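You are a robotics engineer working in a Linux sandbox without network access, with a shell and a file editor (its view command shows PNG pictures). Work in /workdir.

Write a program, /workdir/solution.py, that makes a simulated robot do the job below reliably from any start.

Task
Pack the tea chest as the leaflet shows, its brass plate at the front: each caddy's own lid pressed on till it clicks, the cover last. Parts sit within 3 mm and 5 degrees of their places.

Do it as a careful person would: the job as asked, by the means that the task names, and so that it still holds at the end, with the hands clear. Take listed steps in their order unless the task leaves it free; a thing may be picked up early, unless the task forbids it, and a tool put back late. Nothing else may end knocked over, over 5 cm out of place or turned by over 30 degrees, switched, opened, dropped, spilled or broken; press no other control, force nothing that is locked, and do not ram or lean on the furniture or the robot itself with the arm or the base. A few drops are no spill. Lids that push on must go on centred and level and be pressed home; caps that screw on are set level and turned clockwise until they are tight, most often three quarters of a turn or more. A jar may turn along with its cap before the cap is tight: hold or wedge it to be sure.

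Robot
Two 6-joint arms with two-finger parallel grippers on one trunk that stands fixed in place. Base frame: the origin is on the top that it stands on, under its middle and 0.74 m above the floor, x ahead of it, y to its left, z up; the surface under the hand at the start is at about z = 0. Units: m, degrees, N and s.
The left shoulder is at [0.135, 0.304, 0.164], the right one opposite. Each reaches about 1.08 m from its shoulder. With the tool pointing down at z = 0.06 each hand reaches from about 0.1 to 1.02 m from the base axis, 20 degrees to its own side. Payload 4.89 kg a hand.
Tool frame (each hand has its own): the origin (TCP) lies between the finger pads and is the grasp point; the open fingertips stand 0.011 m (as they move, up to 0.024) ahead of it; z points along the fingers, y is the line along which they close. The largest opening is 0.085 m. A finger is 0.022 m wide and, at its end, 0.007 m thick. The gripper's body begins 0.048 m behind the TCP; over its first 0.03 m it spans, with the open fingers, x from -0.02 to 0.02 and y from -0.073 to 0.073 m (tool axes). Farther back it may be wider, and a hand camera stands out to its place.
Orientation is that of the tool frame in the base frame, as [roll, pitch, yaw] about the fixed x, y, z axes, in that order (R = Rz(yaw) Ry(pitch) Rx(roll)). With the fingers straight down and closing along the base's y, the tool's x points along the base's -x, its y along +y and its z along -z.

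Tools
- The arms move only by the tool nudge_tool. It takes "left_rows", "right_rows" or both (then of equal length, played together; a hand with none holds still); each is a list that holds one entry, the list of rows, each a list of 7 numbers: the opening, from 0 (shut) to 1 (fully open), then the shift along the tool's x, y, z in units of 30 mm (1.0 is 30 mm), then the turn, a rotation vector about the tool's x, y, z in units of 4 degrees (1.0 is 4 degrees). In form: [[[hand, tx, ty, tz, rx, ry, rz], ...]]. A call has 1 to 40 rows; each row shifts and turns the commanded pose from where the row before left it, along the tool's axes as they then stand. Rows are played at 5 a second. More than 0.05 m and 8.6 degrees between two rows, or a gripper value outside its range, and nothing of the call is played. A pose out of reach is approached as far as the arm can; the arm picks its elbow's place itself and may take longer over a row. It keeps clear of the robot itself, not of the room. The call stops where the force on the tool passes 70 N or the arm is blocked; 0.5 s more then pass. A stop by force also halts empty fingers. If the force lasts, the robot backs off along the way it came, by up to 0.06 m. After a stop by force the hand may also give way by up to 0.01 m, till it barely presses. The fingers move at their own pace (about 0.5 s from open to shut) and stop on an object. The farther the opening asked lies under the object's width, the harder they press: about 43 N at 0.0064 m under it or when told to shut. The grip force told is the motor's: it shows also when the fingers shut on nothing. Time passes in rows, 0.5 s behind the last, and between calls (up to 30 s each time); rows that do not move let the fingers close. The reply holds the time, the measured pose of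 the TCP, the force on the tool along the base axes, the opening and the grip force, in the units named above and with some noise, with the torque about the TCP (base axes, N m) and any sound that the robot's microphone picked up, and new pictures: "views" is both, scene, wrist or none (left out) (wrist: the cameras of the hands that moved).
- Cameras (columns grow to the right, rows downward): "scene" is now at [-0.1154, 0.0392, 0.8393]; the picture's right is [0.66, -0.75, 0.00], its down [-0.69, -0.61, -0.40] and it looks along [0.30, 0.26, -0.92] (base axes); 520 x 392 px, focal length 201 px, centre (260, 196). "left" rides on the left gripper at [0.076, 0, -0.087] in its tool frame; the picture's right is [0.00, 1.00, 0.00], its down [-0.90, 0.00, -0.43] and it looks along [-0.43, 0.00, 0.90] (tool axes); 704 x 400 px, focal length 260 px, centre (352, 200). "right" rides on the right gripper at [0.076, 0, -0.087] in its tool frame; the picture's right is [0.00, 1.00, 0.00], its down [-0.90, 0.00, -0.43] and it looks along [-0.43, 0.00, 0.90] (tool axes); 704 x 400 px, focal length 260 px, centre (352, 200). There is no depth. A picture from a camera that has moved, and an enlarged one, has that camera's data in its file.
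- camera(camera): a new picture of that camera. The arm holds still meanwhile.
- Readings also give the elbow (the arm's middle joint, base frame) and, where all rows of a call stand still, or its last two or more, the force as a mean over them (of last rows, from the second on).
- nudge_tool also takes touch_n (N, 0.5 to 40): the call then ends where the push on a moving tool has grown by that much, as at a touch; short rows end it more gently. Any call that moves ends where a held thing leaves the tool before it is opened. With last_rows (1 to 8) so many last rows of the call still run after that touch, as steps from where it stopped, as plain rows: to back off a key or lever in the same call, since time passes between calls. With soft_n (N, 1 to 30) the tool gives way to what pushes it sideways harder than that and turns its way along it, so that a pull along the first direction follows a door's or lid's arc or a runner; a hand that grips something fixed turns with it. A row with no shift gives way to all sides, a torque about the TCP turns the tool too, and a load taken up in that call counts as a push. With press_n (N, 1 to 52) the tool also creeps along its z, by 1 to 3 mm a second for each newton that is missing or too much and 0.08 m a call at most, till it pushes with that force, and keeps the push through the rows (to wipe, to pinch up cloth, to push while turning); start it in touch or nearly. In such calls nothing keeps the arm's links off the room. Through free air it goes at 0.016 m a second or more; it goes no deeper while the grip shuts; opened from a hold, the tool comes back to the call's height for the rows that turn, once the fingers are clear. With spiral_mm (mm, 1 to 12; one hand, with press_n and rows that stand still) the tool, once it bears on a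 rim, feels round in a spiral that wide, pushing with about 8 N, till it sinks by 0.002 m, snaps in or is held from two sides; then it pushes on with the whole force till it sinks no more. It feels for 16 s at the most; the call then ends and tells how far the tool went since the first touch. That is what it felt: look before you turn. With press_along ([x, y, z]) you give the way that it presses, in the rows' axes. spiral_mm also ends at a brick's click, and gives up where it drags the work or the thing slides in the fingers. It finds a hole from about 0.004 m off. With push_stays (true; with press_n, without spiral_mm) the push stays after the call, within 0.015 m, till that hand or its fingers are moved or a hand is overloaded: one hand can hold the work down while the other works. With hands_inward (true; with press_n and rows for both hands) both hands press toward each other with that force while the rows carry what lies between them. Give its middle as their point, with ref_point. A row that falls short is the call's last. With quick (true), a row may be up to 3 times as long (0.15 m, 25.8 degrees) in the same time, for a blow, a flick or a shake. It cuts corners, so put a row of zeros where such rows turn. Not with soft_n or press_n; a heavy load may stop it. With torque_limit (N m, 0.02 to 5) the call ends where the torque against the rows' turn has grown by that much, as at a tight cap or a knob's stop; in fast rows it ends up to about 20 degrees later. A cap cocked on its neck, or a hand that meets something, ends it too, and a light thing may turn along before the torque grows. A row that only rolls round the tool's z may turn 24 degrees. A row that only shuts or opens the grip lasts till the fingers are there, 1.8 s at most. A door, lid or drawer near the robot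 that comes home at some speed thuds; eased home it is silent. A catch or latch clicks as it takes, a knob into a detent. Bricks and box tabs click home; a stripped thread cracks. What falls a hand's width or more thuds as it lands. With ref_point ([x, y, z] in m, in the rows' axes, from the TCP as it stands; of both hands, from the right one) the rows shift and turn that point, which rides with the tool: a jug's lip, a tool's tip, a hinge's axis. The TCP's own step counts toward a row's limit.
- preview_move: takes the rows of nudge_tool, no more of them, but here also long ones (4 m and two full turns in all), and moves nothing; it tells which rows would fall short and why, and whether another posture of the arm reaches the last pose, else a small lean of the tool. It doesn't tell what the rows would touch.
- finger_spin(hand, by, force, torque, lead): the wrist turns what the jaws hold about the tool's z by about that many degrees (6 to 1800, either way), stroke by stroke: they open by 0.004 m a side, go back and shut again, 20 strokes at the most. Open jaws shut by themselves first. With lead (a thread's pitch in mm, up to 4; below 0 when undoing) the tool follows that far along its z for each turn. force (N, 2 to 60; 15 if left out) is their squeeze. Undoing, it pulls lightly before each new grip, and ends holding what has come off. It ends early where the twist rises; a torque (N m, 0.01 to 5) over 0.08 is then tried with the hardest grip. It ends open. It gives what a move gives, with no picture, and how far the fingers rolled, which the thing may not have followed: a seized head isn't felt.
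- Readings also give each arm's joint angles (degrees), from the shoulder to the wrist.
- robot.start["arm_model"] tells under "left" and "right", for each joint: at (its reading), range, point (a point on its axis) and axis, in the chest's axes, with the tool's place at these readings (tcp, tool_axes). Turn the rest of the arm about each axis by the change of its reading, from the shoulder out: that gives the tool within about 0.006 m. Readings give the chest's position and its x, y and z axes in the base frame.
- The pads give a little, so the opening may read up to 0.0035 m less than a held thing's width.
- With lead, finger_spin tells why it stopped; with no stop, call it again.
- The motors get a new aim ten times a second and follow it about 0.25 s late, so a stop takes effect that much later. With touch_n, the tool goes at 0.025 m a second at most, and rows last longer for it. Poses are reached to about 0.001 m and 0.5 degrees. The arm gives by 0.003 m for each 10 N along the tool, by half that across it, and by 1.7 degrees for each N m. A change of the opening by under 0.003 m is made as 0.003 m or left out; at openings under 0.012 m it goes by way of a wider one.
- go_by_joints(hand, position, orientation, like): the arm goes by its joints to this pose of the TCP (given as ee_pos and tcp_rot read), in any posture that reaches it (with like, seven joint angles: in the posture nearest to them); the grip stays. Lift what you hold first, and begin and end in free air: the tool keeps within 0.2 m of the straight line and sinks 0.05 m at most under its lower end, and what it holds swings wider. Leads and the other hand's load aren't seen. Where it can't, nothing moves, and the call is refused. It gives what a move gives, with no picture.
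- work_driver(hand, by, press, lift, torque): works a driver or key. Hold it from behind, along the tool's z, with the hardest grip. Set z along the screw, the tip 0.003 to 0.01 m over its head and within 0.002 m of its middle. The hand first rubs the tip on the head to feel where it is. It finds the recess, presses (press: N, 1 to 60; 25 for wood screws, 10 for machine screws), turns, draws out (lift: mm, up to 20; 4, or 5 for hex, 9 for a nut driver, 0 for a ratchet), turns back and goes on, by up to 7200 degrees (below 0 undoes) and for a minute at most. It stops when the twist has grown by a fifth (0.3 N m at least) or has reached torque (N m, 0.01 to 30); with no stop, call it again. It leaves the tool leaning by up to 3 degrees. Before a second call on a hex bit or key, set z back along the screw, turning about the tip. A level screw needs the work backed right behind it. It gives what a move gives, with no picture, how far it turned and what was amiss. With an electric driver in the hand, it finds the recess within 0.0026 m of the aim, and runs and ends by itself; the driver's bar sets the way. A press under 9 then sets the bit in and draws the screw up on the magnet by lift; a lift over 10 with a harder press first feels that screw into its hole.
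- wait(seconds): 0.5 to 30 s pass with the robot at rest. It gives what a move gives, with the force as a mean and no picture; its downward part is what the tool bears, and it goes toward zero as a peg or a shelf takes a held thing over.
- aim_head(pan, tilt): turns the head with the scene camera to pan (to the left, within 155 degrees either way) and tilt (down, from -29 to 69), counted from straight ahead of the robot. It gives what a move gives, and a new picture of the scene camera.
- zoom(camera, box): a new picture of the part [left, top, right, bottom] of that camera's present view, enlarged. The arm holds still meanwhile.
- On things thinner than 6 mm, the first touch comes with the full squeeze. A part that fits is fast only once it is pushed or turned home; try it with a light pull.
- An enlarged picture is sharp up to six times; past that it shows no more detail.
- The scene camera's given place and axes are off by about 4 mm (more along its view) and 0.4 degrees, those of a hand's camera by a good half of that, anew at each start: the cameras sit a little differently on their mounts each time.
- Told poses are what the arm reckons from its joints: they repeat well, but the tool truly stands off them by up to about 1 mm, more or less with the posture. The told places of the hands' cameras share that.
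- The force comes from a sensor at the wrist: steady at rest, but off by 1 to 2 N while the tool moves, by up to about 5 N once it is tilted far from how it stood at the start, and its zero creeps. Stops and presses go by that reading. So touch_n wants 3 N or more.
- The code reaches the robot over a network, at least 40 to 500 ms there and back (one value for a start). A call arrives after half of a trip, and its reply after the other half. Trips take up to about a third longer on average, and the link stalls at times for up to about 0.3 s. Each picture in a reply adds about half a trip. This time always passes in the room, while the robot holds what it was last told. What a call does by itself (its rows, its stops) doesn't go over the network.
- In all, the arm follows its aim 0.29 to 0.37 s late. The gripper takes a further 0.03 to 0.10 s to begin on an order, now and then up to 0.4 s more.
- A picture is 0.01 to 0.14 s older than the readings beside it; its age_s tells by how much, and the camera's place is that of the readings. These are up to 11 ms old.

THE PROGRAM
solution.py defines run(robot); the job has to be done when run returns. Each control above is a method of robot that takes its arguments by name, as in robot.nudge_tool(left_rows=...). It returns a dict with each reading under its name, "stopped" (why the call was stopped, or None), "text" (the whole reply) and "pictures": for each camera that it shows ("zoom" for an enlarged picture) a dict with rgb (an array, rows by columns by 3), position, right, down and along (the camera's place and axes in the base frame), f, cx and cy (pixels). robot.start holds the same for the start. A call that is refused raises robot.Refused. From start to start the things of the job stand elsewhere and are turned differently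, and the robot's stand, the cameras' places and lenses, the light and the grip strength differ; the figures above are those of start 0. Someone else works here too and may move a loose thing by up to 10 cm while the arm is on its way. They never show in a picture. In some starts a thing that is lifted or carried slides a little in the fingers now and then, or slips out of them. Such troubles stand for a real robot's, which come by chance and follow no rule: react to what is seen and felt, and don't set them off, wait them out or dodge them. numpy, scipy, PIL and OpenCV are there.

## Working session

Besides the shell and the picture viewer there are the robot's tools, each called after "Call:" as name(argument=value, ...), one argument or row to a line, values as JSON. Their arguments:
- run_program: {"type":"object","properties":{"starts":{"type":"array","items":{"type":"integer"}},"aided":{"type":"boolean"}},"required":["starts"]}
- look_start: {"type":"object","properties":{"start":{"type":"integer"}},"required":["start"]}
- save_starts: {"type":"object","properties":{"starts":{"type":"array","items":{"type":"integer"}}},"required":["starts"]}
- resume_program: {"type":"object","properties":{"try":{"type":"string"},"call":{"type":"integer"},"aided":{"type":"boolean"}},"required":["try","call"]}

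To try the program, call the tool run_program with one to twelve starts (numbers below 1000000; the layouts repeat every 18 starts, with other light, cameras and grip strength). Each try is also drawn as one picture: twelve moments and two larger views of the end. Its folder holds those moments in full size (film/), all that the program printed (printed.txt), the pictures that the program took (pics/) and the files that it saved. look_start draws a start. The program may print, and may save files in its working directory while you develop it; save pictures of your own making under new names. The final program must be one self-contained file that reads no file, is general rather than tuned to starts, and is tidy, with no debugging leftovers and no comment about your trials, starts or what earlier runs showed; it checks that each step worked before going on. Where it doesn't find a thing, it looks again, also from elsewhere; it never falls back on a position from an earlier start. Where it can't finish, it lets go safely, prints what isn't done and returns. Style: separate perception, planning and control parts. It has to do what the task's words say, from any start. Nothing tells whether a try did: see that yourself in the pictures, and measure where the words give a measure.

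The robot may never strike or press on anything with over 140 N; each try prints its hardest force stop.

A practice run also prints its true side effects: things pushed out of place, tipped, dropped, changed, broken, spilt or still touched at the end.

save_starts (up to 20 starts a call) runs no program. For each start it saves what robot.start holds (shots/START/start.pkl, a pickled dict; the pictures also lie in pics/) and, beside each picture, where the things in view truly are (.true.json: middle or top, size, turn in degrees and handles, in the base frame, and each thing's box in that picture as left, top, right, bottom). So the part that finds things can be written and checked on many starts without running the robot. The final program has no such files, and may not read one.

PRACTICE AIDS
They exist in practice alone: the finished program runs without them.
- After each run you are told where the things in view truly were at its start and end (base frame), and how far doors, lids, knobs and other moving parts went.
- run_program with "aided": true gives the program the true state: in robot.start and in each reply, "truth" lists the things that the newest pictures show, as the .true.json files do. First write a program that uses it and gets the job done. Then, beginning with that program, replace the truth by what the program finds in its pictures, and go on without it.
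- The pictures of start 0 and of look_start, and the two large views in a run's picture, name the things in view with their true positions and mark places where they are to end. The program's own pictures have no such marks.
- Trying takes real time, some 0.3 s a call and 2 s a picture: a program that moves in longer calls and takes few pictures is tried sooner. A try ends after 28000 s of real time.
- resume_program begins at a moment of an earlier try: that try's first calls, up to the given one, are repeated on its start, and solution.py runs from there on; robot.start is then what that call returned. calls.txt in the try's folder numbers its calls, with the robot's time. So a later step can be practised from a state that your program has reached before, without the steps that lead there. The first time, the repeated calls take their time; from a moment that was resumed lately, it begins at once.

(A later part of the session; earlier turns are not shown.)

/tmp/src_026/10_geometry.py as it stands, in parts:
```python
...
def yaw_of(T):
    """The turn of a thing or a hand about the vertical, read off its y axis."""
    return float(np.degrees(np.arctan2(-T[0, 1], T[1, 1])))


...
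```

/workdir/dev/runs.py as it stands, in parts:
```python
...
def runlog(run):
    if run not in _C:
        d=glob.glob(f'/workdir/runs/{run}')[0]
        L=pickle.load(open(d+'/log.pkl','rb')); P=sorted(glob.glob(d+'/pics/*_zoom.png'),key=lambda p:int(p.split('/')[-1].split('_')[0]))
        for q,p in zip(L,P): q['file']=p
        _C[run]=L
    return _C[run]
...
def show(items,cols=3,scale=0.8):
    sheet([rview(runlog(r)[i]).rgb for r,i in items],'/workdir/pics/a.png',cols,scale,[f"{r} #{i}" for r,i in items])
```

```bash
cd /workdir; cat src/50_planning.py
```

```text
# ---------------------------------------------------------------- planning: what the leaflet shows

@dataclass(frozen=True, eq=False)
class Part:
    """One step of the leaflet: a thing and its seat in the chest's axes."""
    name: str
    kind: Kind
    seat: np.ndarray


FLOOR = 0.008
CELLS = {"green": (0.029, 0.058), "red": (0.029, 0.0), "yellow": (0.029, -0.058),
         "blue": (-0.029, 0.058), "white": (-0.029, 0.0), "black": (-0.029, -0.058)}
LEAFLET = [
    Part("long divider", LONG, upright(0, 0, FLOOR)),
    Part("first short divider", SHORT, upright(0, 0.029, FLOOR, 90)),
    Part("second short divider", SHORT, upright(0, -0.029, FLOOR, 90)),
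    *[Part(f"{colour} caddy", CADDY, upright(*cell, FLOOR)) for colour, cell in CELLS.items()],
    *[Part(f"{colour} lid", LID, upright(*cell, FLOOR + 0.05)) for colour, cell in CELLS.items()],
    Part("cover", COVER, upright(0, 0, 0.034)),
]
LIDS = [part for part in LEAFLET if part.kind is LID]


def caddy_for(lid):
    return lid.replace("lid", "caddy")


def same_looking_turns(kind):
    """The turns about its own z after which a thing looks as before."""
    return {CADDY: (0,), LID: range(0, 360, 45)}.get(kind, (0, 180))


# ---------------------------------------------------------------- planning: reach and routes

HAND_CAMERA = pose((0.076, 0, -0.087), turn("y", -25.3) @ turn("z", 90))      # in the tool's axes
LEAFLETS_BEHIND_CHEST = 0.21


class Reach:
    """Where one arm stands, and which ways and poses suit it."""
    SIDESTEP = 0.134        # the wrist passes the foot's axis at this distance
    SHOULDER_HEIGHT, WRIST_BEHIND_TCP = 0.164, 0.242
    RING, WRIST_RING = 0.29, 0.21       # on a route the TCP and the wrist keep so far from the foot's axis
    STATIONS = ((35, 0.33, 0.36), (90, 0.4, 0.26), (150, 0.5, 0.36))    # to park at: bearing, distance, height

    def __init__(self, side):
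        self.sign = 1 if side == "left" else -1
        self.foot = np.array([0.06, 0.42 * self.sign])
        self.backdrop = np.inf      # the x at which the leaflets stand, leaning back to the wall

    def distance(self, point):
        return norm(point[:2] - self.foot)

    def wrist(self, tool):
        return tool[:3, 3] - self.WRIST_BEHIND_TCP * tool[:3, 2]

    def heading(self, tool):
        x, y = self.wrist(tool)[:2] - self.foot
        return np.degrees(np.arctan2(y, x) + self.sign * np.arcsin(min(1, self.SIDESTEP / np.hypot(x, y))))

    def body(self, tool):
        """The arm's foot and its shoulder, with the tool at a pose."""
        swung = upright(*self.foot, self.SHOULDER_HEIGHT, self.heading(tool))
        return [Thing(FOOT, upright(*self.foot)), Thing(SHOULDER, swung @ pose(axes=turn("x", 90 * self.sign)))]

    def unwound_yaw(self, tool):
        """The hand's yaw, counted so that the wrist passes no stop between two such values."""
        return self.heading(tool) + wrap(yaw_of(tool) - self.heading(tool))

    def strain(self, tool):
        """How awkward a pose is: 0 if it is easy, infinite if it is plainly out of reach."""
        stretch = self.distance(self.wrist(tool))
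        wrist_turn = abs(self.unwound_yaw(tool) - self.heading(tool))
        if not 0.195 < stretch < 0.93 or wrist_turn > 168 or not self.keeps_off_the_room(tool):
            return np.inf
        return 30 * max(0.26 - stretch, stretch - 0.84, 0) + max(wrist_turn - 140, 0) / 30

    def keeps_off_the_room(self, tool):
        """Whether the wrist's joints stay above what may stand on the table, and clear of the backdrop."""
        wrist, heading = self.wrist(tool), np.radians(self.heading(tool))
        outward = unit(np.cross(tool[:3, 2], (-np.sin(heading), np.cos(heading), 0)))
        camera = apply(tool, HAND_CAMERA[:3, 3])
        return wrist[2] - 0.1 * max(outward[2], 0) > 0.13 and all(
            x + girth < self.backdrop + min(0.7 * z, 0.21) for (x, _, z), girth in ((wrist, 0.07), (camera, 0.03)))

    def parked(self, station):
        bearing, distance, height = self.STATIONS[station - 1]
        angle = self.sign * bearing
        return hand_pose((*self.foot, height) + turn("z", angle)[:, 0] * distance, angle)

    def station_clear_of(self, points):
        """The nearest station at which this arm leaves the other one room to work at these points."""
        if all(self.distance(point) > 0.38 for point in points):
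            return 1
        joint = apply(self.body(self.parked(2))[1].pose, (0, 0, 0.14))
        return 2 if all(norm((point - joint)[:2]) > 0.22 for point in points) else 3

    def route(self, start, goal, height):
        """Legs of poses from start to goal, at that height or above and round the arm's own foot."""
        up, down = [at_height(end, max(end[2, 3], height)) for end in (start, goal)]
        out, back = [pose(self.off_foot(end[:3, 3], self.RING), end[:3, :3]) for end in (up, down)]
        between = [shifted(tool, *self.off_foot(self.wrist(tool), self.WRIST_RING) - self.wrist(tool))
                   for tool in (out, *self.sweep(out, back))]
        sweep = [tool for before, after in zip(between, between[1:]) for tool in line(before, after)]
        return [line(start, up), line(up, between[0]), sweep, line(between[-1], down), line(down, goal)]

    def off_foot(self, points, least):
        spokes = points[..., :2] - self.foot
        lengths = np.maximum(norm(spokes, axis=-1, keepdims=True), least)
        return np.concatenate([self.foot + unit(spokes) * lengths, points[..., 2:]], axis=-1)

    def sweep(self, start, goal):
        track = self.off_foot(np.linspace(start[:3, 3], goal[:3, 3], 400), self.RING)
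        run = np.r_[0, np.cumsum(norm(np.diff(track, axis=0), axis=1) + 1e-9)]
        first, last = self.unwound_yaw(start), self.unwound_yaw(goal)
        lean = turn("z", -first) @ start[:3, :3]
        change = rotation_vector(lean.T @ turn("z", -last) @ goal[:3, :3])
        return [pose([np.interp(share * run[-1], run, column) for column in track.T],
                     turn("z", first + share * (last - first)) @ lean
                     @ Rotation.from_rotvec(share * change).as_matrix())
                for share in shares(run[-1], abs(last - first) + np.degrees(norm(change)))]


def shares(length, degrees):
    """How much of a move is done after each of its rows."""
    count = int(np.ceil(max(length / 0.044, degrees / 8) - 1e-4))
    return np.arange(1, count + 1) / max(count, 1)


def line(start, goal):
    shift, change = goal[:3, 3] - start[:3, 3], rotation_vector(start[:3, :3].T @ goal[:3, :3])
    return [pose(start[:3, 3] + share * shift, start[:3, :3] @ Rotation.from_rotvec(share * change).as_matrix())
            for share in shares(norm(shift), np.degrees(norm(change)))]


def awkwardness(tool):
    """A hand is best held upright with its camera toward the robot, away from unknown things."""
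    return tilt_of(tool @ pose(axes=FINGERS_DOWN)) / 12 + (wrap(yaw_of(tool)) / 100) ** 2


# ---------------------------------------------------------------- planning: where to look from

FOCAL_LENGTH = 260
TRAVEL_HEIGHT = 0.15
SURVEY_SPOTS = [(0.2, 0.2), (0.34, 0.2), (0.2, -0.2), (0.34, -0.2), (0.2, 0.62), (0.34, 0.62),
                (0.34, 0.42), (0.28, 0.0), (0.34, -0.45), (0.42, 0.2), (0.42, -0.2), (0.34, 0.85)]
MAIN_SPOTS = 6
CLOSE, WIDE = (0, -0.01, 0.24), (0, -0.045, 0.34)       # where the point looked at lies, in the camera's axes


def viewpoints(reach, point, yaw, framing):
    """Tool poses from which the hand's camera sees a point, those nearest to this yaw first."""
    def cost(tool):
        return reach.strain(tool) + awkwardness(upright(0, 0, 0, -yaw) @ tool)

    tools = [hand_pose(point, yaw + aside, lean) @ pose(-apply(HAND_CAMERA, framing))
             for aside in range(-180, 180, 30) for lean in (0, -15, 15)]
    return sorted((tool for tool in tools if np.isfinite(cost(tool)) and tool[2, 3] > 0.125), key=cost)


def search_stations(lost, chest):
    """Guesses at a lost thing and the sides to look from: where it was last, and then ever farther off."""
    spots = [upright(x, chest.place[1] + y) for x in (0.15, 0.41) for y in np.arange(-0.66, 0.5, 0.22)]
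    spots = [(lost.at(spot), 0) for spot in sorted(spots, key=lambda spot: apart(spot, lost.pose))]
    return iter([(lost, 0), *spots[:2], (lost, 90), *spots[2:], (lost, -90)])


# ---------------------------------------------------------------- planning: grips

@dataclass(frozen=True, eq=False)
class Grip:
    """The tool's pose in a thing's axes, the width that the fingers close on, and their opening before."""
    tool: np.ndarray
    width: float
    opening: float
    cost: float
    grounded: bool = False      # the fingertips have to go down to what the thing lies on
    righting: np.ndarray = field(default_factory=pose)      # how the closing fingers move the thing

    @property
    def release_opening(self):
        return self.width + 0.007

    @property
    def rights(self):
        return np.trace(self.righting) < 3.99

    @property
    def is_plain(self):
        return not (self.grounded or self.rights) and self.opening > self.width + 0.01

    @property
    def way(self):
        """The direction from which the fingers come."""
        return self.tool[:3, 2]

    def is_like(self, other):
        change = inv(self.tool) @ other.tool
        return norm(change[:3, 3]) < 0.008 and np.degrees(norm(rotation_vector(change[:3, :3]))) < 10

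    def pick(self, thing):
        return thing.pose @ self.righting @ self.tool

    def fingertips(self, thing):
        return apply(self.pick(thing), [(0, side * self.opening / 2, fingertip_reach(self.opening)) for side in (-1, 1)])

    def suits(self, thing):
        """Whether it comes from above. One that rights a thing is only for what leans on a long edge."""
        if not self.rights:
            return points_down(self.pick(thing))
        face, edge = np.abs(thing.pose[2, :2])
        return edge < 0.25 and points_down(self.pick(thing), min(face - 0.25, 0.5))


def points_down(tool, most_slope=0.77):
    """Whether the fingers point downward, and close along a line that is level enough."""
    return tool[2, 2] < -0.45 and abs(tool[2, 1]) < most_slope


def grips_at(tip_height, width, spins, leans, offsets=(0.0,), cost=0.0):
    """Grips whose fingertips reach down to a height on the thing, at offsets along its own y.

    Fingers that lean far take hold with their lower corners.
    """
    def tool(spin, lean, offset):
        corner = 0.008 * (abs(lean) > 25)
        height = tip_height + (0.011 - corner) * np.sin(np.radians(abs(lean)))
        return hand_pose((0, offset, height), spin, lean) @ pose((corner * np.sign(lean), 0, -fingertip_reach(width)))

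    return [Grip(tool(spin, lean, offset), width, width + spare, cost + 15 * abs(offset) + (spare < 0.01))
            for spin, lean, offset, spare in product(spins, leans, offsets, (0.016, 0.005))]


def as_it_lies(kind, attitudes, grips):
    """These grips from above, on a thing in each of these attitudes."""
    return [replace(grip, tool=inv(lying) @ grip.tool, righting=inv(lying) @ grip.righting @ lying)
            for lying in (stood(kind, axes) for axes in attitudes) for grip in grips]


ALL_ROUND, CROSSWISE = range(0, 360, 15), (-90, 90)
SLIGHT, STEEP = (0, -10, 10, -20, 20), (0, -15, 15, -30, 30, -45, 45, -60, 60)
EITHER_WAY_UP, ON_SIDE = [np.eye(3), turn("x", 180)], [turn("y", 90), turn("y", -90)]

# For a thing that stands and goes to its seat.
GRIPS = {
    LONG: grips_at(0.017, 0.004, CROSSWISE, SLIGHT, (0, -0.048, 0.048)),
    SHORT: [grip for tip, cost in ((0.017, 0), (0.03, 4), (0.036, 6))
            for grip in grips_at(tip, 0.004, CROSSWISE, SLIGHT, (-0.022, 0.022, -0.034, 0.034), cost)],
    CADDY: (grips_at(0.0455, 0.048, ALL_ROUND, SLIGHT) + grips_at(0.0522, 0.043, ALL_ROUND, SLIGHT, cost=1)
            + grips_at(0.028, 0.048, ALL_ROUND, STEEP[:-2], cost=1)),
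    LID: grips_at(0.003, 0.048, ALL_ROUND, SLIGHT),
    COVER: grips_at(0.057, 0.022, ALL_ROUND, SLIGHT[:3]),
}


@lru_cache
def spare_grips(kind):
    """For a thing that has to be stood up, or taken out of a corner."""
    if kind is COVER:
        return grips_at(0.057, 0.022, ALL_ROUND, STEEP[:5])
    if kind in ROUND:
        tips = (0.003,) if kind is LID else (0.018, 0.032, 0.0455)
        lying = [turn("x", 90) @ turn("z", spin) for spin in ALL_ROUND if kind is CADDY]
        return (as_it_lies(kind, EITHER_WAY_UP, [grip for tip in tips for grip in grips_at(tip, 0.048, ALL_ROUND, STEEP)])
                + as_it_lies(kind, lying, grips_at(0.013, 0.048, CROSSWISE, (0,), (0.01,))))
    end = kind.points[:, 1].max() - 0.008
    offsets = (-0.012, 0.012, -0.042, 0.042, -end, end)
    by_faces = [grip for tip, cost in ((0.017, 0), (0.03, 1.5)) for grip in grips_at(tip, 0.004, CROSSWISE, STEEP, offsets, cost)]
    by_faces += [replace(grip, opening=0.088 * np.sin(np.radians(angle)) + 0.011, righting=pose(axes=turn("y", way * angle)))
                 for angle, tip in ((25, 0.028), (40, 0.021)) for way in (-1, 1)
                 for grip in grips_at(tip, 0.004, CROSSWISE, STEEP[:5], offsets, angle / 6)[::2]]
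    by_edges = grips_at(-0.008, 0.044, CROSSWISE, STEEP, offsets, 1)
    by_edges += [replace(grip, grounded=True) for grip in grips_at(0.0015, 0.044, CROSSWISE, STEEP, offsets, 2)]
    by_edges = [replace(grip, cost=grip.cost + 3 * edge_on(apply(grip.tool, HAND_CAMERA[:3, 3]), Thing(kind, pose())))
                for grip in as_it_lies(kind, ON_SIDE, by_edges)]
    return as_it_lies(kind, EITHER_WAY_UP, by_faces) + by_edges


def centred_between_fingers(in_hand, grip):
    """A thing's pose in the tool's axes once the closing fingers have lined it up."""
    lined_up = inv(grip.tool)
    lined_up[[0, 2], 3] = in_hand[[0, 2], 3]
    return lined_up


def levelled(tool, opening):
    """The pose rolled round its lower fingertip until both tips are at one height."""
    upward = np.sign(tool[2, 1]) * tool[:3, 1]
    tip = pose(apply(tool, (0, 0, fingertip_reach(opening))) - upward * opening / 2)
    roll, _ = Rotation.align_vectors([upward * (1, 1, 0)], [upward])
    return tip @ pose(axes=roll.as_matrix()) @ inv(tip) @ tool


def backed_off(tool, distance):
    return tool @ pose((0, 0, -distance))


# ---------------------------------------------------------------- planning: carries

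CARRY_CLEARANCE = 0.085     # of a carried thing's foot above the table
LEAST_ROOM = 0.001
APPROACH = 0.045            # the fingers come to a thing, and leave it, along their length by so much


@dataclass(frozen=True, eq=False)
class Carry:
    """A way to move a thing from where it is to a goal pose."""
    thing: Thing
    grip: Grip
    goal: np.ndarray

    @property
    def pick(self):
        return self.grip.pick(self.thing)

    @property
    def drop(self):
        return self.goal @ self.grip.tool

    @cached_property
    def height(self):
        """The height of the TCP on the way."""
        load = apply(inv(self.grip.tool), self.thing.kind.points)
        hang = max(-(load @ tool[2, :3]).min() for tool in (self.pick, self.drop))
        return max(CARRY_CLEARANCE + hang, self.pick[2, 3] + 0.03)

    def route(self, reach):
        return reach.route(self.pick, self.drop, self.height)


def room_for_hand(tool, opening, obstacles):
    hand = hand_at(tool, opening)
    return room(hand, obstacles) if hand.points[:, 2].min() > 0 else 0


def fingers_can_close(thing, grip, obstacles):
    """Whether the open fingers fit round a thing, and meet nothing else as they shut."""
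    pick = grip.pick(thing)
    return room(hand_at(pick, grip.opening), [thing]) > 0 and all(
        room(hand_at(pick, gap), obstacles) > LEAST_ROOM for gap in np.arange(grip.width, grip.opening, 0.015))


def can_be_gripped(thing, obstacles):
    return any(room_for_hand(grip.pick(thing), grip.opening, obstacles) > LEAST_ROOM and fingers_can_close(thing, grip, obstacles)
               for grip in GRIPS[thing.kind] + spare_grips(thing.kind) if grip.suits(thing))


def cheapest_first(costs):
    return sorted((option for option in costs if np.isfinite(costs[option])), key=costs.get)


def fingerprint(tool):
    return (np.round(tool, 4) + 0.0).tobytes()


class Chooser:
    """Weighs the ways in which one arm can move a thing without touching the obstacles.

    Picks that bring the fingertips near to a shunned pair of points, where one has failed, come last.
    """

    def __init__(self, reach, obstacles, shunned):
        self.reach, self.obstacles, self.shunned = reach, obstacles, shunned
        self.costs = {}
        self.barred = set()     # tool poses that the arm has turned out not to reach

    def cost(self, tool, opening):
        key = fingerprint(tool), opening
        if key not in self.costs:
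            self.costs[key] = max(map(self.reach.strain, (tool, backed_off(tool, APPROACH)))) + awkwardness(tool)
            if np.isfinite(self.costs[key]):
                spare = room_for_hand(tool, opening, self.obstacles + self.reach.body(tool))
                self.costs[key] += max(0.008 - spare, 0) / 0.002 if spare > LEAST_ROOM else np.inf
        return self.costs[key]

    def pick_cost(self, thing, grip):
        if not grip.suits(thing):
            return np.inf
        pick = grip.pick(thing)
        tips = grip.fingertips(thing)
        failures = sum(np.exp(-(norm(tips - pair) / 0.03) ** 2) for before in self.shunned for pair in (before, before[::-1]))
        return grip.cost + self.cost(pick, grip.opening) + 4 * abs(pick[2, 1]) + 3.5 * failures

    def drop_cost(self, grip, goal):
        drop = goal @ grip.tool
        return self.cost(drop, grip.release_opening) if points_down(drop, most_slope=0.05) else np.inf

    def is_clear(self, carry):
        if self.barred & {fingerprint(carry.pick), fingerprint(carry.drop)}:
            return False
        return fingers_can_close(carry.thing, carry.grip, self.obstacles) and all(
            room(carry.thing.at(tool @ inv(carry.grip.tool)), self.reach.body(tool)) > 0.008
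            for leg in carry.route(self.reach) for tool in leg[::-2])

    def carries(self, thing, goals, grips):
        """The ways to take a thing to one of the goals, the best first."""
        picks = {grip: self.pick_cost(thing, grip) for grip in grips}
        return filter(self.is_clear, cheapest_first(
            {Carry(thing, grip, goal): picks[grip] + self.drop_cost(grip, goal)
             for grip in cheapest_first(picks) for goal in goals}))

    def picks(self, thing, grips):
        """The grips by which a thing can be taken, the best first and no two nearly alike."""
        given = []
        for grip in cheapest_first({grip: self.pick_cost(thing, grip) for grip in grips}):
            if not any(map(grip.is_like, given)) and fingers_can_close(thing, grip, self.obstacles):
                given.append(grip)
                yield grip

    def endings(self, goals, grips):
        """The best goal for each grip, and the costs of those grips by which a thing can be set down."""
        best = {grip: min(goals, key=lambda goal: self.drop_cost(grip, goal)) for grip in grips}
        costs = {grip: grip.cost + self.drop_cost(grip, goal) for grip, goal in best.items()}
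        return best, {grip: costs[grip] for grip in cheapest_first(costs)}

    def nudges(self, divider, distances):
        """Ways for the shut fingertips to push a divider to where it can be gripped: the first and last tool pose."""
        heading = wrap(np.degrees(np.arctan2(divider.pose[1, 1], divider.pose[0, 1])) - 135, 180) + 135
        for distance, yaw in product(distances, heading + np.array([0, 180, 90, -90])):
            way = turn("z", yaw)[:, 0]
            track = [divider.at(shifted(divider.pose, *way * step)) for step in np.arange(distance, 0, -0.003)]
            if all(room(there, self.obstacles) > -0.0015 for there in track) and can_be_gripped(track[0], self.obstacles):
                rear = divider.points[divider.points @ way < (divider.points @ way).min() + 0.003]
                spot = np.r_[rear.mean(axis=0)[:2] - 0.016 * way[:2], max(rear[:, 2].mean() - 0.005, 0.0015)]
                pushes = ([shifted(tool, *way * step) for step in np.linspace(0, distance + 0.006, 4)]
                          for tool in pressing_poses(self.reach, spot, yaw) if room(hand_at(tool, 0), [divider]) > 0.002)
                yield from islice(((push[0], push[-1]) for push in pushes
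                                   if all(np.isfinite(self.cost(tool, 0)) for tool in push)), 2)


MEETING_POINT = np.array([0.32, 0.0, 0.21])


@lru_cache(maxsize=None)
def meeting_pose(giver, taker, kind, giving, taking):
    """A pose in free air at which a thing can pass from one grip to another, or None. The hands lean apart."""
    if not -0.8 < giving.way @ taking.way < 0.72 or any(
            room(hand_at(backed_off(mover.tool, back), mover.opening), [hand_at(holder.tool, holder.width)]) < 0.006
            for mover, holder in ((taking, giving), (giving, taking)) for back in (0, 0.02)):
        return None
    leaning, _ = Rotation.align_vectors([(0, 0, -1), (0, -giver.sign, 0)], [giving.way + taking.way, giving.way - taking.way])
    poses = {yaw: upright(*MEETING_POINT, yaw) @ pose(axes=leaning.as_matrix()) @ pose(-kind.middle) for yaw in (0, -30, 30)}
    strains = {yaw: giver.strain(there @ giving.tool) + taker.strain(there @ taking.tool) for yaw, there in poses.items()}
    return next((poses[yaw] for yaw in cheapest_first(strains)), None)


def passes(giver, taker, thing, giving, costs):
    """The carries that end where a second hand can take the thing over, each with that hand's grip; the best first."""
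    for taking in sorted(costs, key=lambda grip: costs[grip] + 3 * abs(grip.way @ giving.way)):
        meeting = meeting_pose(giver.reach, taker.reach, thing.kind, giving, taking)
        if meeting is not None:
            yield Carry(thing, giving, meeting), taking


def relays(first, second, thing, picks, goals):
    """The chains of carries, by two arms in turn, that take a thing from these picks to a goal; the short ones first."""
    plain = {grip: grip.cost for grip in spare_grips(thing.kind) if grip.is_plain}
    endings = {chooser: chooser.endings(goals, plain) for chooser in (first, second)}

    def finished(giver, taker, held, giving):
        goal_for, costs = endings[taker]
        return ([carry, Carry(held.at(carry.goal), taking, goal_for[taking])]
                for carry, taking in passes(giver, taker, held, giving, costs))

    def direct(pick):
        return islice(finished(first, second, thing, pick), 12)

    def there_and_back(pick):
        return ([carry, *rest] for carry, middle in islice(passes(first, second, thing, pick, plain), 24)
                for rest in islice(finished(second, first, thing.at(carry.goal), middle), 1))

    for chains, pick in product((direct, there_and_back), picks):
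        yield from islice((chain for chain in chains(pick) if first.is_clear(chain[0])), 3)


def pressing_poses(reach, point, yaw):
    """Tool poses with the lowest edge of the shut fingertips on a point, those nearest to this yaw first."""
    def cost(tool):
        return reach.strain(tool) + awkwardness(upright(0, 0, 0, -yaw) @ tool)

    tools = [hand_pose(point, yaw + aside, lean) @ pose((0.011 * np.sign(lean), 0, -fingertip_reach(0)))
             for aside in range(-180, 180, 30) for lean in SLIGHT]
    return sorted((tool for tool in tools if np.isfinite(cost(tool))), key=cost)


# ---------------------------------------------------------------- planning: stops on the way to the seat

def seats_in_rack(divider, rack, others):
    """The seats in the rack's axes at which a divider can stand in a free slot, other than the one it is in."""
    def is_free(there):
        return room(there, others) > 0.004 and not (divider.stands and apart(there.pose, divider.pose) < 0.02)

    seats = [upright(x, 0, 0.004, yaw) for x in RACK_SLOTS for yaw in (0, 180)]
    return [seat for seat in seats if is_free(divider.at(rack.pose @ seat))]


def seats_on_table(thing):
    """The poses round the origin in which a thing may be stood on the table."""
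    yaws = (0, 180) if thing.kind is COVER else (0, -30, 30) if thing.kind is CADDY and thing.stands else ALL_ROUND
    return [upright(0, 0, 0, yaw) for yaw in yaws]


def box_round(points, margin=0.0):
    """A kind that is a plain box round these points, down to the table."""
    low, high = points.min(axis=0) - margin, points.max(axis=0) + margin
    return Kind("box", [Block(*zip(low * (1, 1, 0) / MM, high / MM))])


def working_space(thing):
    """The room that a hand may need round a thing."""
    return Thing(box_round(thing.points, 0.02 if thing.stands else 0.07), pose())


def free_patches(thing, seats, chest, reaches, obstacles):
    """Patches of table for a thing at these seats, clear of the obstacles and in good reach; the best first."""
    def cost(place):
        distances = [reach.distance(place[:3, 3]) for reach in reaches]
        return sum(5 * max(0.3 - d, d - 0.8, 0) for d in distances) + apart(place, thing.pose)

    box = box_round(np.vstack([thing.at(seat).points for seat in seats]), 0.008 if thing.kind is COVER else 0.025)
    xs = np.arange(0.16, chest.place[0] + LEAFLETS_BEHIND_CHEST - 0.015 - box.points[:, 0].max(), 0.01)
    ys = chest.place[1] + np.arange(-0.5, 0.39 + box.points[:, 1].max(), 0.02)
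    places = sorted((upright(x, y) for x in xs for y in ys), key=cost)
    return (patch for patch in (Thing(box, place) for place in places)
            if room(patch, obstacles) > 0.005 and all(room(obstacle, [patch]) > 0.005 for obstacle in obstacles))
```

```bash
cd /workdir; sed -n 296,380p src/70_job.py; cat dev/lg.sh; cat dev/runs.py
```

```text
        for arm in self.arms_for(*points):
            chooser = self.chooser(arm, name, points)
            for carry in islice(chooser.carries(thing, goals, grips), 30):
                self.calibrate(arm)
                self.take(arm, *points)
                if arm.can_make(carry):
                    return Move(name, arm, carry, base, inv(base_pose) @ carry.goal)
                chooser.barred |= {fingerprint(tool) for tool in (carry.pick, carry.drop) if not arm.can_work_at(tool)}
        return None

    def plan_relay(self, name, base, seats):
        """A move that takes a thing to one of these seats by way of both hands, or None."""
        thing, base_pose = self.things[name], self.pose_of(base)
        goals = [base_pose @ seat for seat in seats]
        for giver in self.arms_for(thing.middle) if goals else ():
            arms = giver, self.other(giver), giver
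            choosers = [self.chooser(arm, name, [thing.middle, goals[0][:3, 3]]) for arm in arms[:2]]
            picks = list(islice(choosers[0].picks(thing, spare_grips(thing.kind)), 40))
            if not picks:
                continue
            for arm in arms[1:]:
                self.calibrate(arm)
            self.take(giver, thing.middle)
            picks = list(islice((grip for grip in picks if giver.can_work_at(grip.pick(thing))), 8))
            chains = list(islice((chain for chain in relays(*choosers, thing, picks, goals) if giver.can_make(chain[0])), 30))
            for arm in arms[:2] if chains else ():      # each is to be tried out with the other one aside
                arm.come_back()
                arm.park(1)
            for chain in chains:
                if all(arm.can_make(carry) for arm, carry in zip(arms[1:], chain[1:])):
                    self.take(giver, thing.middle)
                    move = Move(name, arms[len(chain) - 1], chain[-1], base, inv(base_pose) @ chain[-1].goal)
                    for arm, carry in reversed(list(zip(arms, chain[:-1]))):
                        move = Move(name, arm, carry, None, carry.goal, onward=move)
                    return move
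        return None

    def plan_stop(self, name, base, seats):
        """A move that stands a thing at one of these seats by whatever grips, or None."""
        thing = self.things[name]
        gentle = [grip for grip in spare_grips(thing.kind) if grip.way[2] < -0.8 and abs(grip.pick(thing)[2, 0]) < 0.6]
        return (thing.stands and self.plan(name, base, seats, GRIPS[thing.kind]) or self.plan(name, base, seats, gentle)
                or thing.kind is not COVER and self.plan_relay(name, base, seats) or None)

    def plan_to_seat(self, part):
        if not self.things[part.name].stands or (part.kind is CADDY and part.name not in self.labels_read):
            return None
        base = caddy_for(part.name) if part.kind is LID else "chest"
        seat = upright(0, 0, 0.05) if part.kind is LID else part.seat
        seats = [seat @ upright(0, 0, 0, yaw) for yaw in same_looking_turns(part.kind)]
        return self.plan(part.name, base, seats, GRIPS[part.kind])

    def plan_twin_to_seat(self, part):
        """The short dividers are alike: where the first has fallen, the second may take its place."""
        names = [name for name, thing in self.things.items() if thing.kind is SHORT and name not in self.packed]
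        thing = self.things[part.name]
        if part.name not in names or len(names) < 2 or thing.stands or room(thing, [working_space(self.things["chest"])]) < 0:
            return None
        twins = [self.things[name] for name in names]
        self.things.update(zip(names, twins[::-1]))
        move = self.plan_to_seat(part)
        if not move:
            self.things.update(zip(names, twins))
        return move

    def bare_patches(self, name, seats, reaches, keep_off=()):
        """Patches of table with room for a thing at these seats, that are seen to be bare; the best first."""
        views, given = [], []
        obstacles = [*self.others(name), *keep_off]
        for patch in islice(free_patches(self.things[name], seats, self.things["chest"], reaches, obstacles), 600):
            if any(apart(patch.pose, before) < 0.05 for before in given):
                continue
            if not any(view.frames(footprint(patch)).all() for view in views):
                views += self.survey(patch.place[:2] + (0.05, 0), 0)
            if any(is_bare(view, patch, self.others()) for view in views):
                given.append(patch.pose)
                yield patch.pose

    def plan_to_table(self, name, keep_off=()):
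        """A move that stands a thing on bare table, where it is easier to get at; or None."""
        seats = seats_on_table(self.things[name])
        nearest = [min((arm.reach for arm in self.arms), key=lambda reach: abs(reach.distance(point) - 0.55))
                   for point in (self.things[name].place, self.things["chest"].place)]
        moves = (self.plan_stop(name, None, [patch @ seat for seat in seats])
                 for patch in islice(self.bare_patches(name, seats, nearest, keep_off), 4))
#!/bin/bash
# dev/lg.sh RUN [from-call] [lines]
grep -v "^\[[0-9]* [0-9]*s\]       at\|picture#\|SETBACK install\|\] install\|\] locate\|\] mislay\|\] examine\|\] grasp\|\] bring_over\|\] set_down\|\] check_seated\|\] miss_from\|\] plan \|preview" /workdir/runs/$1/log.txt | awk -v f=${2:-0} '{n=substr($1,2)+0} n>=f' | sed 's/ divider//g; s/  */ /g; s/righting/R/; s/goal tilt/gt/; s/moved\[[^]]*\]//; s/stopped stopped in/stop/; s/the force on the tool changed by as much as was asked.*heard/touch/' | awk '!($3=="fit_held"||$4=="fit_held")||$3!=p{print} {p=$3}' | head -${3:-70} | cut -c1-170
from core import *
KINDS={k.name:k for k in (CHEST,PLATE,RACK,FULL_RACK,LONG,SHORT,CADDY,LID,COVER)}
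_C={}
def runlog(run):
    if run not in _C:
        d=glob.glob(f'/workdir/runs/{run}')[0]
        L=pickle.load(open(d+'/log.pkl','rb')); P=sorted(glob.glob(d+'/pics/*_zoom.png'),key=lambda p:int(p.split('/')[-1].split('_')[0]))
        for q,p in zip(L,P): q['file']=p
        _C[run]=L
    return _C[run]
def rview(q):
    rgb=(cv2.imdecode(q['jpg'],1) if q.get('jpg') is not None else cv2.imread(q['file']))[...,::-1].copy(); T=q['told']
    pic=dict(rgb=rgb,position=T[:3,3],right=T[:3,0],down=T[:3,1],along=T[:3,2],f=q['f'],cx=q['centre'][0]+.5,cy=q['centre'][1]+.5)
    v=View(pic,hand_at(q['tcp'],q['gap']),np.zeros(6) if q['err'] is None else q['err']); v.rgb=rgb
    return v
def rthings(q): return {n:Thing(KINDS[k],p) for n,(k,p) in q['things'].items() if k in KINDS}
def show(items,cols=3,scale=0.8):
    sheet([rview(runlog(r)[i]).rgb for r,i in items],'/workdir/pics/a.png',cols,scale,[f"{r} #{i}" for r,i in items])
```

View /workdir/runs/056_start134/film.png

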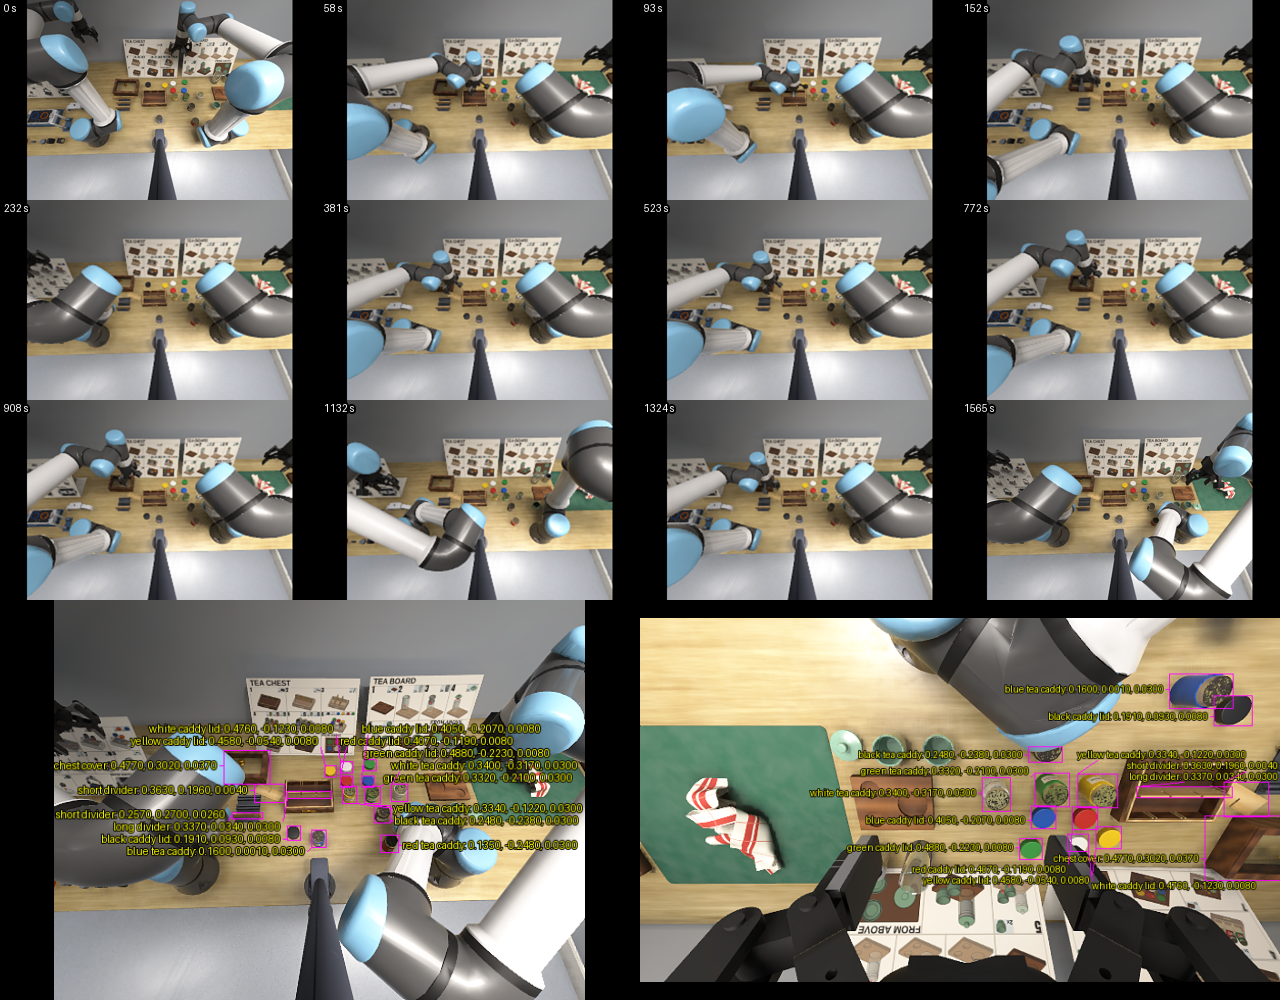

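```bash
cd /workdir; grep -n "DROP\|drop" runs/056_start134/log.txt | head -5 | cut -c1-200; dev/lg.sh 056_start134 85 110
```

```text
18:[43 71s]   -> left pick (335.8,271.2,44.9 y89.9 t0.0) drop (336.0,36.4,48.9 y89.9 t0.0) w 0.004 open 0.02  righting 0 chest
60:[79 127s]   -> left pick (296.0,293.5,44.9 y89.9 t0.0) drop (358.3,64.4,48.6 y-0.2 t0.0) w 0.004 open 0.02  righting 0 chest
67:[86 145s] DROP first short divider 7 of 9
68:[87 146s] SETBACK install induced drop
97:[160 294s]   -> left pick (473.3,90.7,23.7 y-0.0 t0.0) drop (190.0,95.5,23.7 y15.0 t0.0) w 0.048 open 0.064  righting 0 None
[85 142s] gap 0.0039
[86 145s] DROP first short 7 of 9
[97 161s] ANYHOW short 0.2 round [320. 174. 22.] s0.87 at [363.2 196.7 5.1] tilt 85 
[106 190s] ANYHOW short 0.05 round [363. 197. 5.] s0.92 at [362.7 197. 5.2] tilt 79 
[106 190s] plan_relay first short rack 
[106 190s] plan_to_table cover
[154 284s] plan_to_table black lid
[160 294s] -> left pick (473.3,90.7,23.7 y-0.0 t0.0) drop (190.0,95.5,23.7 y15.0 t0.0) w 0.048 open 0.064 R 0 None
[162 299s] fit#32 refit lid 0.85 (469.2,89.3,0.0 y-0.0 t0.0)  
[166 308s] gap 0.0476
[170 313s] fit#33 fit_held lid 0.77 (223.5,105.8,99.7 y14.9 t0.2)  
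[177 325s] => set_down 0.2
[186 337s] ANYHOW short 0.2 round [363. 197. 5.] s0.94 at [362.5 196.7 4.2] tilt 79 
[195 365s] ANYHOW short 0.05 round [363. 197. 4.] s0.90 at [362.5 197. 6.2] tilt 78 
[195 365s] plan_relay first short rack 
[195 365s] plan_to_table cover
[243 457s] nudge_free first short 
[254 476s] ANYHOW short 0.2 round [362. 197. 6.] s0.93 at [362.5 196.6 4.2] tilt 79 
[263 505s] ANYHOW short 0.05 round [363. 197. 4.] s0.92 at [362.5 197.1 6. ] tilt 79 
[263 505s] plan_relay first short rack 
[263 505s] plan_to_table cover
[311 597s] nudge_free first short 
[322 616s] ANYHOW short 0.2 round [363. 197. 6.] s0.93 at [362.5 196.6 4.2] tilt 79 
[331 645s] ANYHOW short 0.05 round [363. 197. 4.] s0.90 at [362.5 196.9 5.6] tilt 79 
[331 645s] plan_relay first short rack 
[331 645s] plan_to_table cover
[379 738s] nudge_free first short 
[390 756s] ANYHOW short 0.2 round [363. 197. 6.] s0.95 at [362.5 196.6 4.3] tilt 79 
[399 785s] ANYHOW short 0.05 round [363. 197. 4.] s0.92 at [362.6 197. 5.9] tilt 79 
[399 785s] plan_relay first short rack 
[399 785s] plan_to_table cover
[447 876s] nudge_free first short 
[458 894s] ANYHOW short 0.2 round [363. 197. 6.] s0.95 at [362.6 196.7 3.9] tilt 79 
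[467 921s] ANYHOW short 0.05 round [363. 197. 4.] s0.91 at [362.5 197. 5.6] tilt 79 
[467 921s] plan_relay first short rack 
[467 921s] plan_to_table cover
[515 1014s] nudge_free first short 
[526 1033s] ANYHOW short 0.2 round [363. 197. 6.] s0.82 at [362.9 196.6 6.5] tilt 90 
[535 1058s] ANYHOW short 0.05 round [363. 197. 7.] s0.87 at [362.6 196.8 5.5] tilt 79 
[535 1058s] plan_relay first short rack 
[535 1058s] plan_to_table cover
[583 1150s] nudge_free first short 
[594 1169s] ANYHOW short 0.2 round [363. 197. 5.] s0.95 at [362.6 196.7 3.8] tilt 79 
[603 1196s] ANYHOW short 0.05 round [363. 197. 4.] s0.90 at [362.7 197. 5.2] tilt 79 
[603 1196s] plan_relay first short rack 
[603 1196s] plan_to_table cover
[651 1288s] nudge_free first short 
[662 1306s] ANYHOW short 0.2 round [363. 197. 5.] s0.94 at [362.4 196.7 4.3] tilt 79 
[671 1335s] ANYHOW short 0.05 round [362. 197. 4.] s0.92 at [362.6 197. 5.3] tilt 79 
[671 1335s] plan_relay first short rack 
[671 1335s] plan_to_table cover
[719 1425s] nudge_free first short 
[730 1443s] ANYHOW short 0.2 round [363. 197. 5.] s0.94 at [362.6 196.6 4.1] tilt 79 
[739 1472s] ANYHOW short 0.05 round [363. 197. 4.] s0.88 at [362.6 196.8 5.1] tilt 79 
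[739 1472s] plan_relay first short rack 
[739 1472s] plan_to_table cover
[787 1564s] nudge_free first short 
[787 1564s] END ['long'] real 1395 cpu 345
```

```bash
cd /workdir/dev; cat t_plan.py | head -80; cat > t_134.py <<'E'
from runs import *
L=runlog('056_start134')
print(len(L), L[0].keys())
idx=[i for i,q in enumerate(L) if 190<=q.get('call',0)<=197] if 'call' in L[0] else []
print(idx)
q=L[40]
for n,(k,p) in q['things'].items(): print(n,k,np.round(p[:3,3],3),round(yaw_of(p)))
show([('056_start134',i) for i in range(36,42)],3,0.8)
E
python3 t_134.py | cut -c1-200
```

```text
import sys,glob,time,pickle
for f in sorted(glob.glob('/workdir/src/*.py')): exec(compile(open(f).read(),f,'exec'))
np.set_printoptions(precision=2,suppress=True,linewidth=170)
KINDS={k.name:k for k in (CHEST,PLATE,RACK,FULL_RACK,LONG,SHORT,CADDY,LID,COVER)}
class R:
    Refused=KeyError
    start={f'{s}_{k}':v for s,y in (('left',.3),('right',-.3)) for k,v in dict(ee_pos=[.5,y,.3],tcp_rot=[180,0,180],finger_gap=.085,wrist_force=[0,0,0],wrist_torque=[0,0,0],**{'joint angles':[0]*7}).items()}
class V:
    def frames(s,p): return np.ones(1,bool)
Arm.can_follow=lambda s,l:True
Job.calibrate=lambda s,a:None; Arm.park=Arm.come_back=lambda s,*a:None
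def _take(s,arm,*p): s.other(arm).station=max(s.other(arm).station,s.other(arm).reach.station_clear_of(p)); arm.station=0; s.arm=arm
Job.take=_take; Job.examine=lambda s,n:s.labels_read.add(n); Job.survey=lambda s,*a:[V()]
def is_bare(*a): return True
def mk(W,packed):
    j=Job(R()); j.things=dict(W); j.note('chest',j.things['chest']); j.packed=set(packed); return j
def lean(T): return f"{np.degrees(np.arcsin(np.clip(T[2,0],-1,1))):.0f}/{np.degrees(np.arcsin(np.clip(T[2,1],-1,1))):.0f}y{yaw_of(T):.0f}"
def solve(j,name,most=7):
    part=next(p for p in LEAFLET if p.name==name); out=[]
    for _ in range(most):
        if j.things[name].stands: j.labels_read.add(name)
        m=next(filter(None,j.options(part)),None)
        if not m: out.append('STUCK drags %d'%sum(len(list(j.chooser(a,name,[j.things[name].middle]).nudges(j.things[name],(.015,.03,.045)))) for a in j.arms_for(j.things[name].middle))); break
        txt=''
        while True:
            txt+=f"{m.arm.side[0]}:w{m.carry.grip.width*1000:.0f}{'g'*m.carry.grip.grounded}{'R%.0f'%tilt_of(m.carry.grip.righting) if m.carry.grip.rights else ''} {lean(m.carry.pick)}>{lean(m.carry.drop)} "
            if not m.onward: break
            m=m.onward
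        g=j.pose_of(m.base)@m.seat; j.note(m.name,j.things[m.name].at(g))
        if m.base not in (None,'rack'): out.append('SEAT'); j.packed.add(name); break
        out.append(f"{'' if m.name==name else m.name+'>'}{m.base or 'tab'} "+txt)
    return out
if __name__=='__main__':
    RES={**pickle.load(open('keep/r1.pkl','rb')),**pickle.load(open('keep/r2.pkl','rb'))}
    for n in eval(sys.argv[1]):
        if n not in RES: continue
        name,p,W,packed=RES[n]; W={k:Thing(KINDS[a],b) for k,(a,b) in W.items()}
        part=next(q for q in LEAFLET if q.name==name); W[name]=Thing(part.kind,p)
        if part.kind is LID: c=name.replace('lid','caddy'); W[c]=Thing(CADDY,W['chest'].pose@at_height(part.seat,FLOOR)); packed={*packed,c}
        t0=time.time(); print(n,name[:8],f"t{tilt_of(p):.0f} z{W[name].middle[2]*1000:.0f}",' | '.join(solve(j:=mk(W,packed),name)+(solve(j,'second short divider') if name[0]=='f' and 'second short divider' in W and not j.things['second short divider'].stands else [])),f"{time.time()-t0:.0f}s",flush=True)
160 dict_keys(['jpg', 'packed', 'call', 'pic', 'side', 'tcp', 'gap', 'err', 'truth', 'fits', 'told', 'f', 'centre', 'things', 'file'])
[38, 39]
chest chest [ 0.34  0.04 -0.  ] 0
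rack rack [0.3  0.27 0.  ] 0
green caddy caddy [ 0.33 -0.21  0.  ] 0
red caddy caddy [ 0.14 -0.25  0.  ] 0
yellow caddy caddy [ 0.33 -0.12  0.  ] 0
blue caddy caddy [0.16 0.   0.  ] 0
white caddy caddy [ 0.34 -0.32  0.  ] 0
black caddy caddy [ 0.25 -0.24  0.  ] 0
green lid lid [ 0.49 -0.22  0.  ] 0
red lid lid [ 0.41 -0.12  0.  ] 0
yellow lid lid [ 0.46 -0.05  0.  ] 0
blue lid lid [ 0.41 -0.21  0.  ] 0
white lid lid [ 0.48 -0.12  0.  ] 0
black lid lid [0.19 0.1  0.  ] 15
cover cover [0.44 0.26 0.  ] -4
long divider long divider [0.34 0.04 0.01] 0
first short divider short divider [0.38 0.19 0.  ] -25
second short divider short divider [0.26 0.27 0.  ] 0
```

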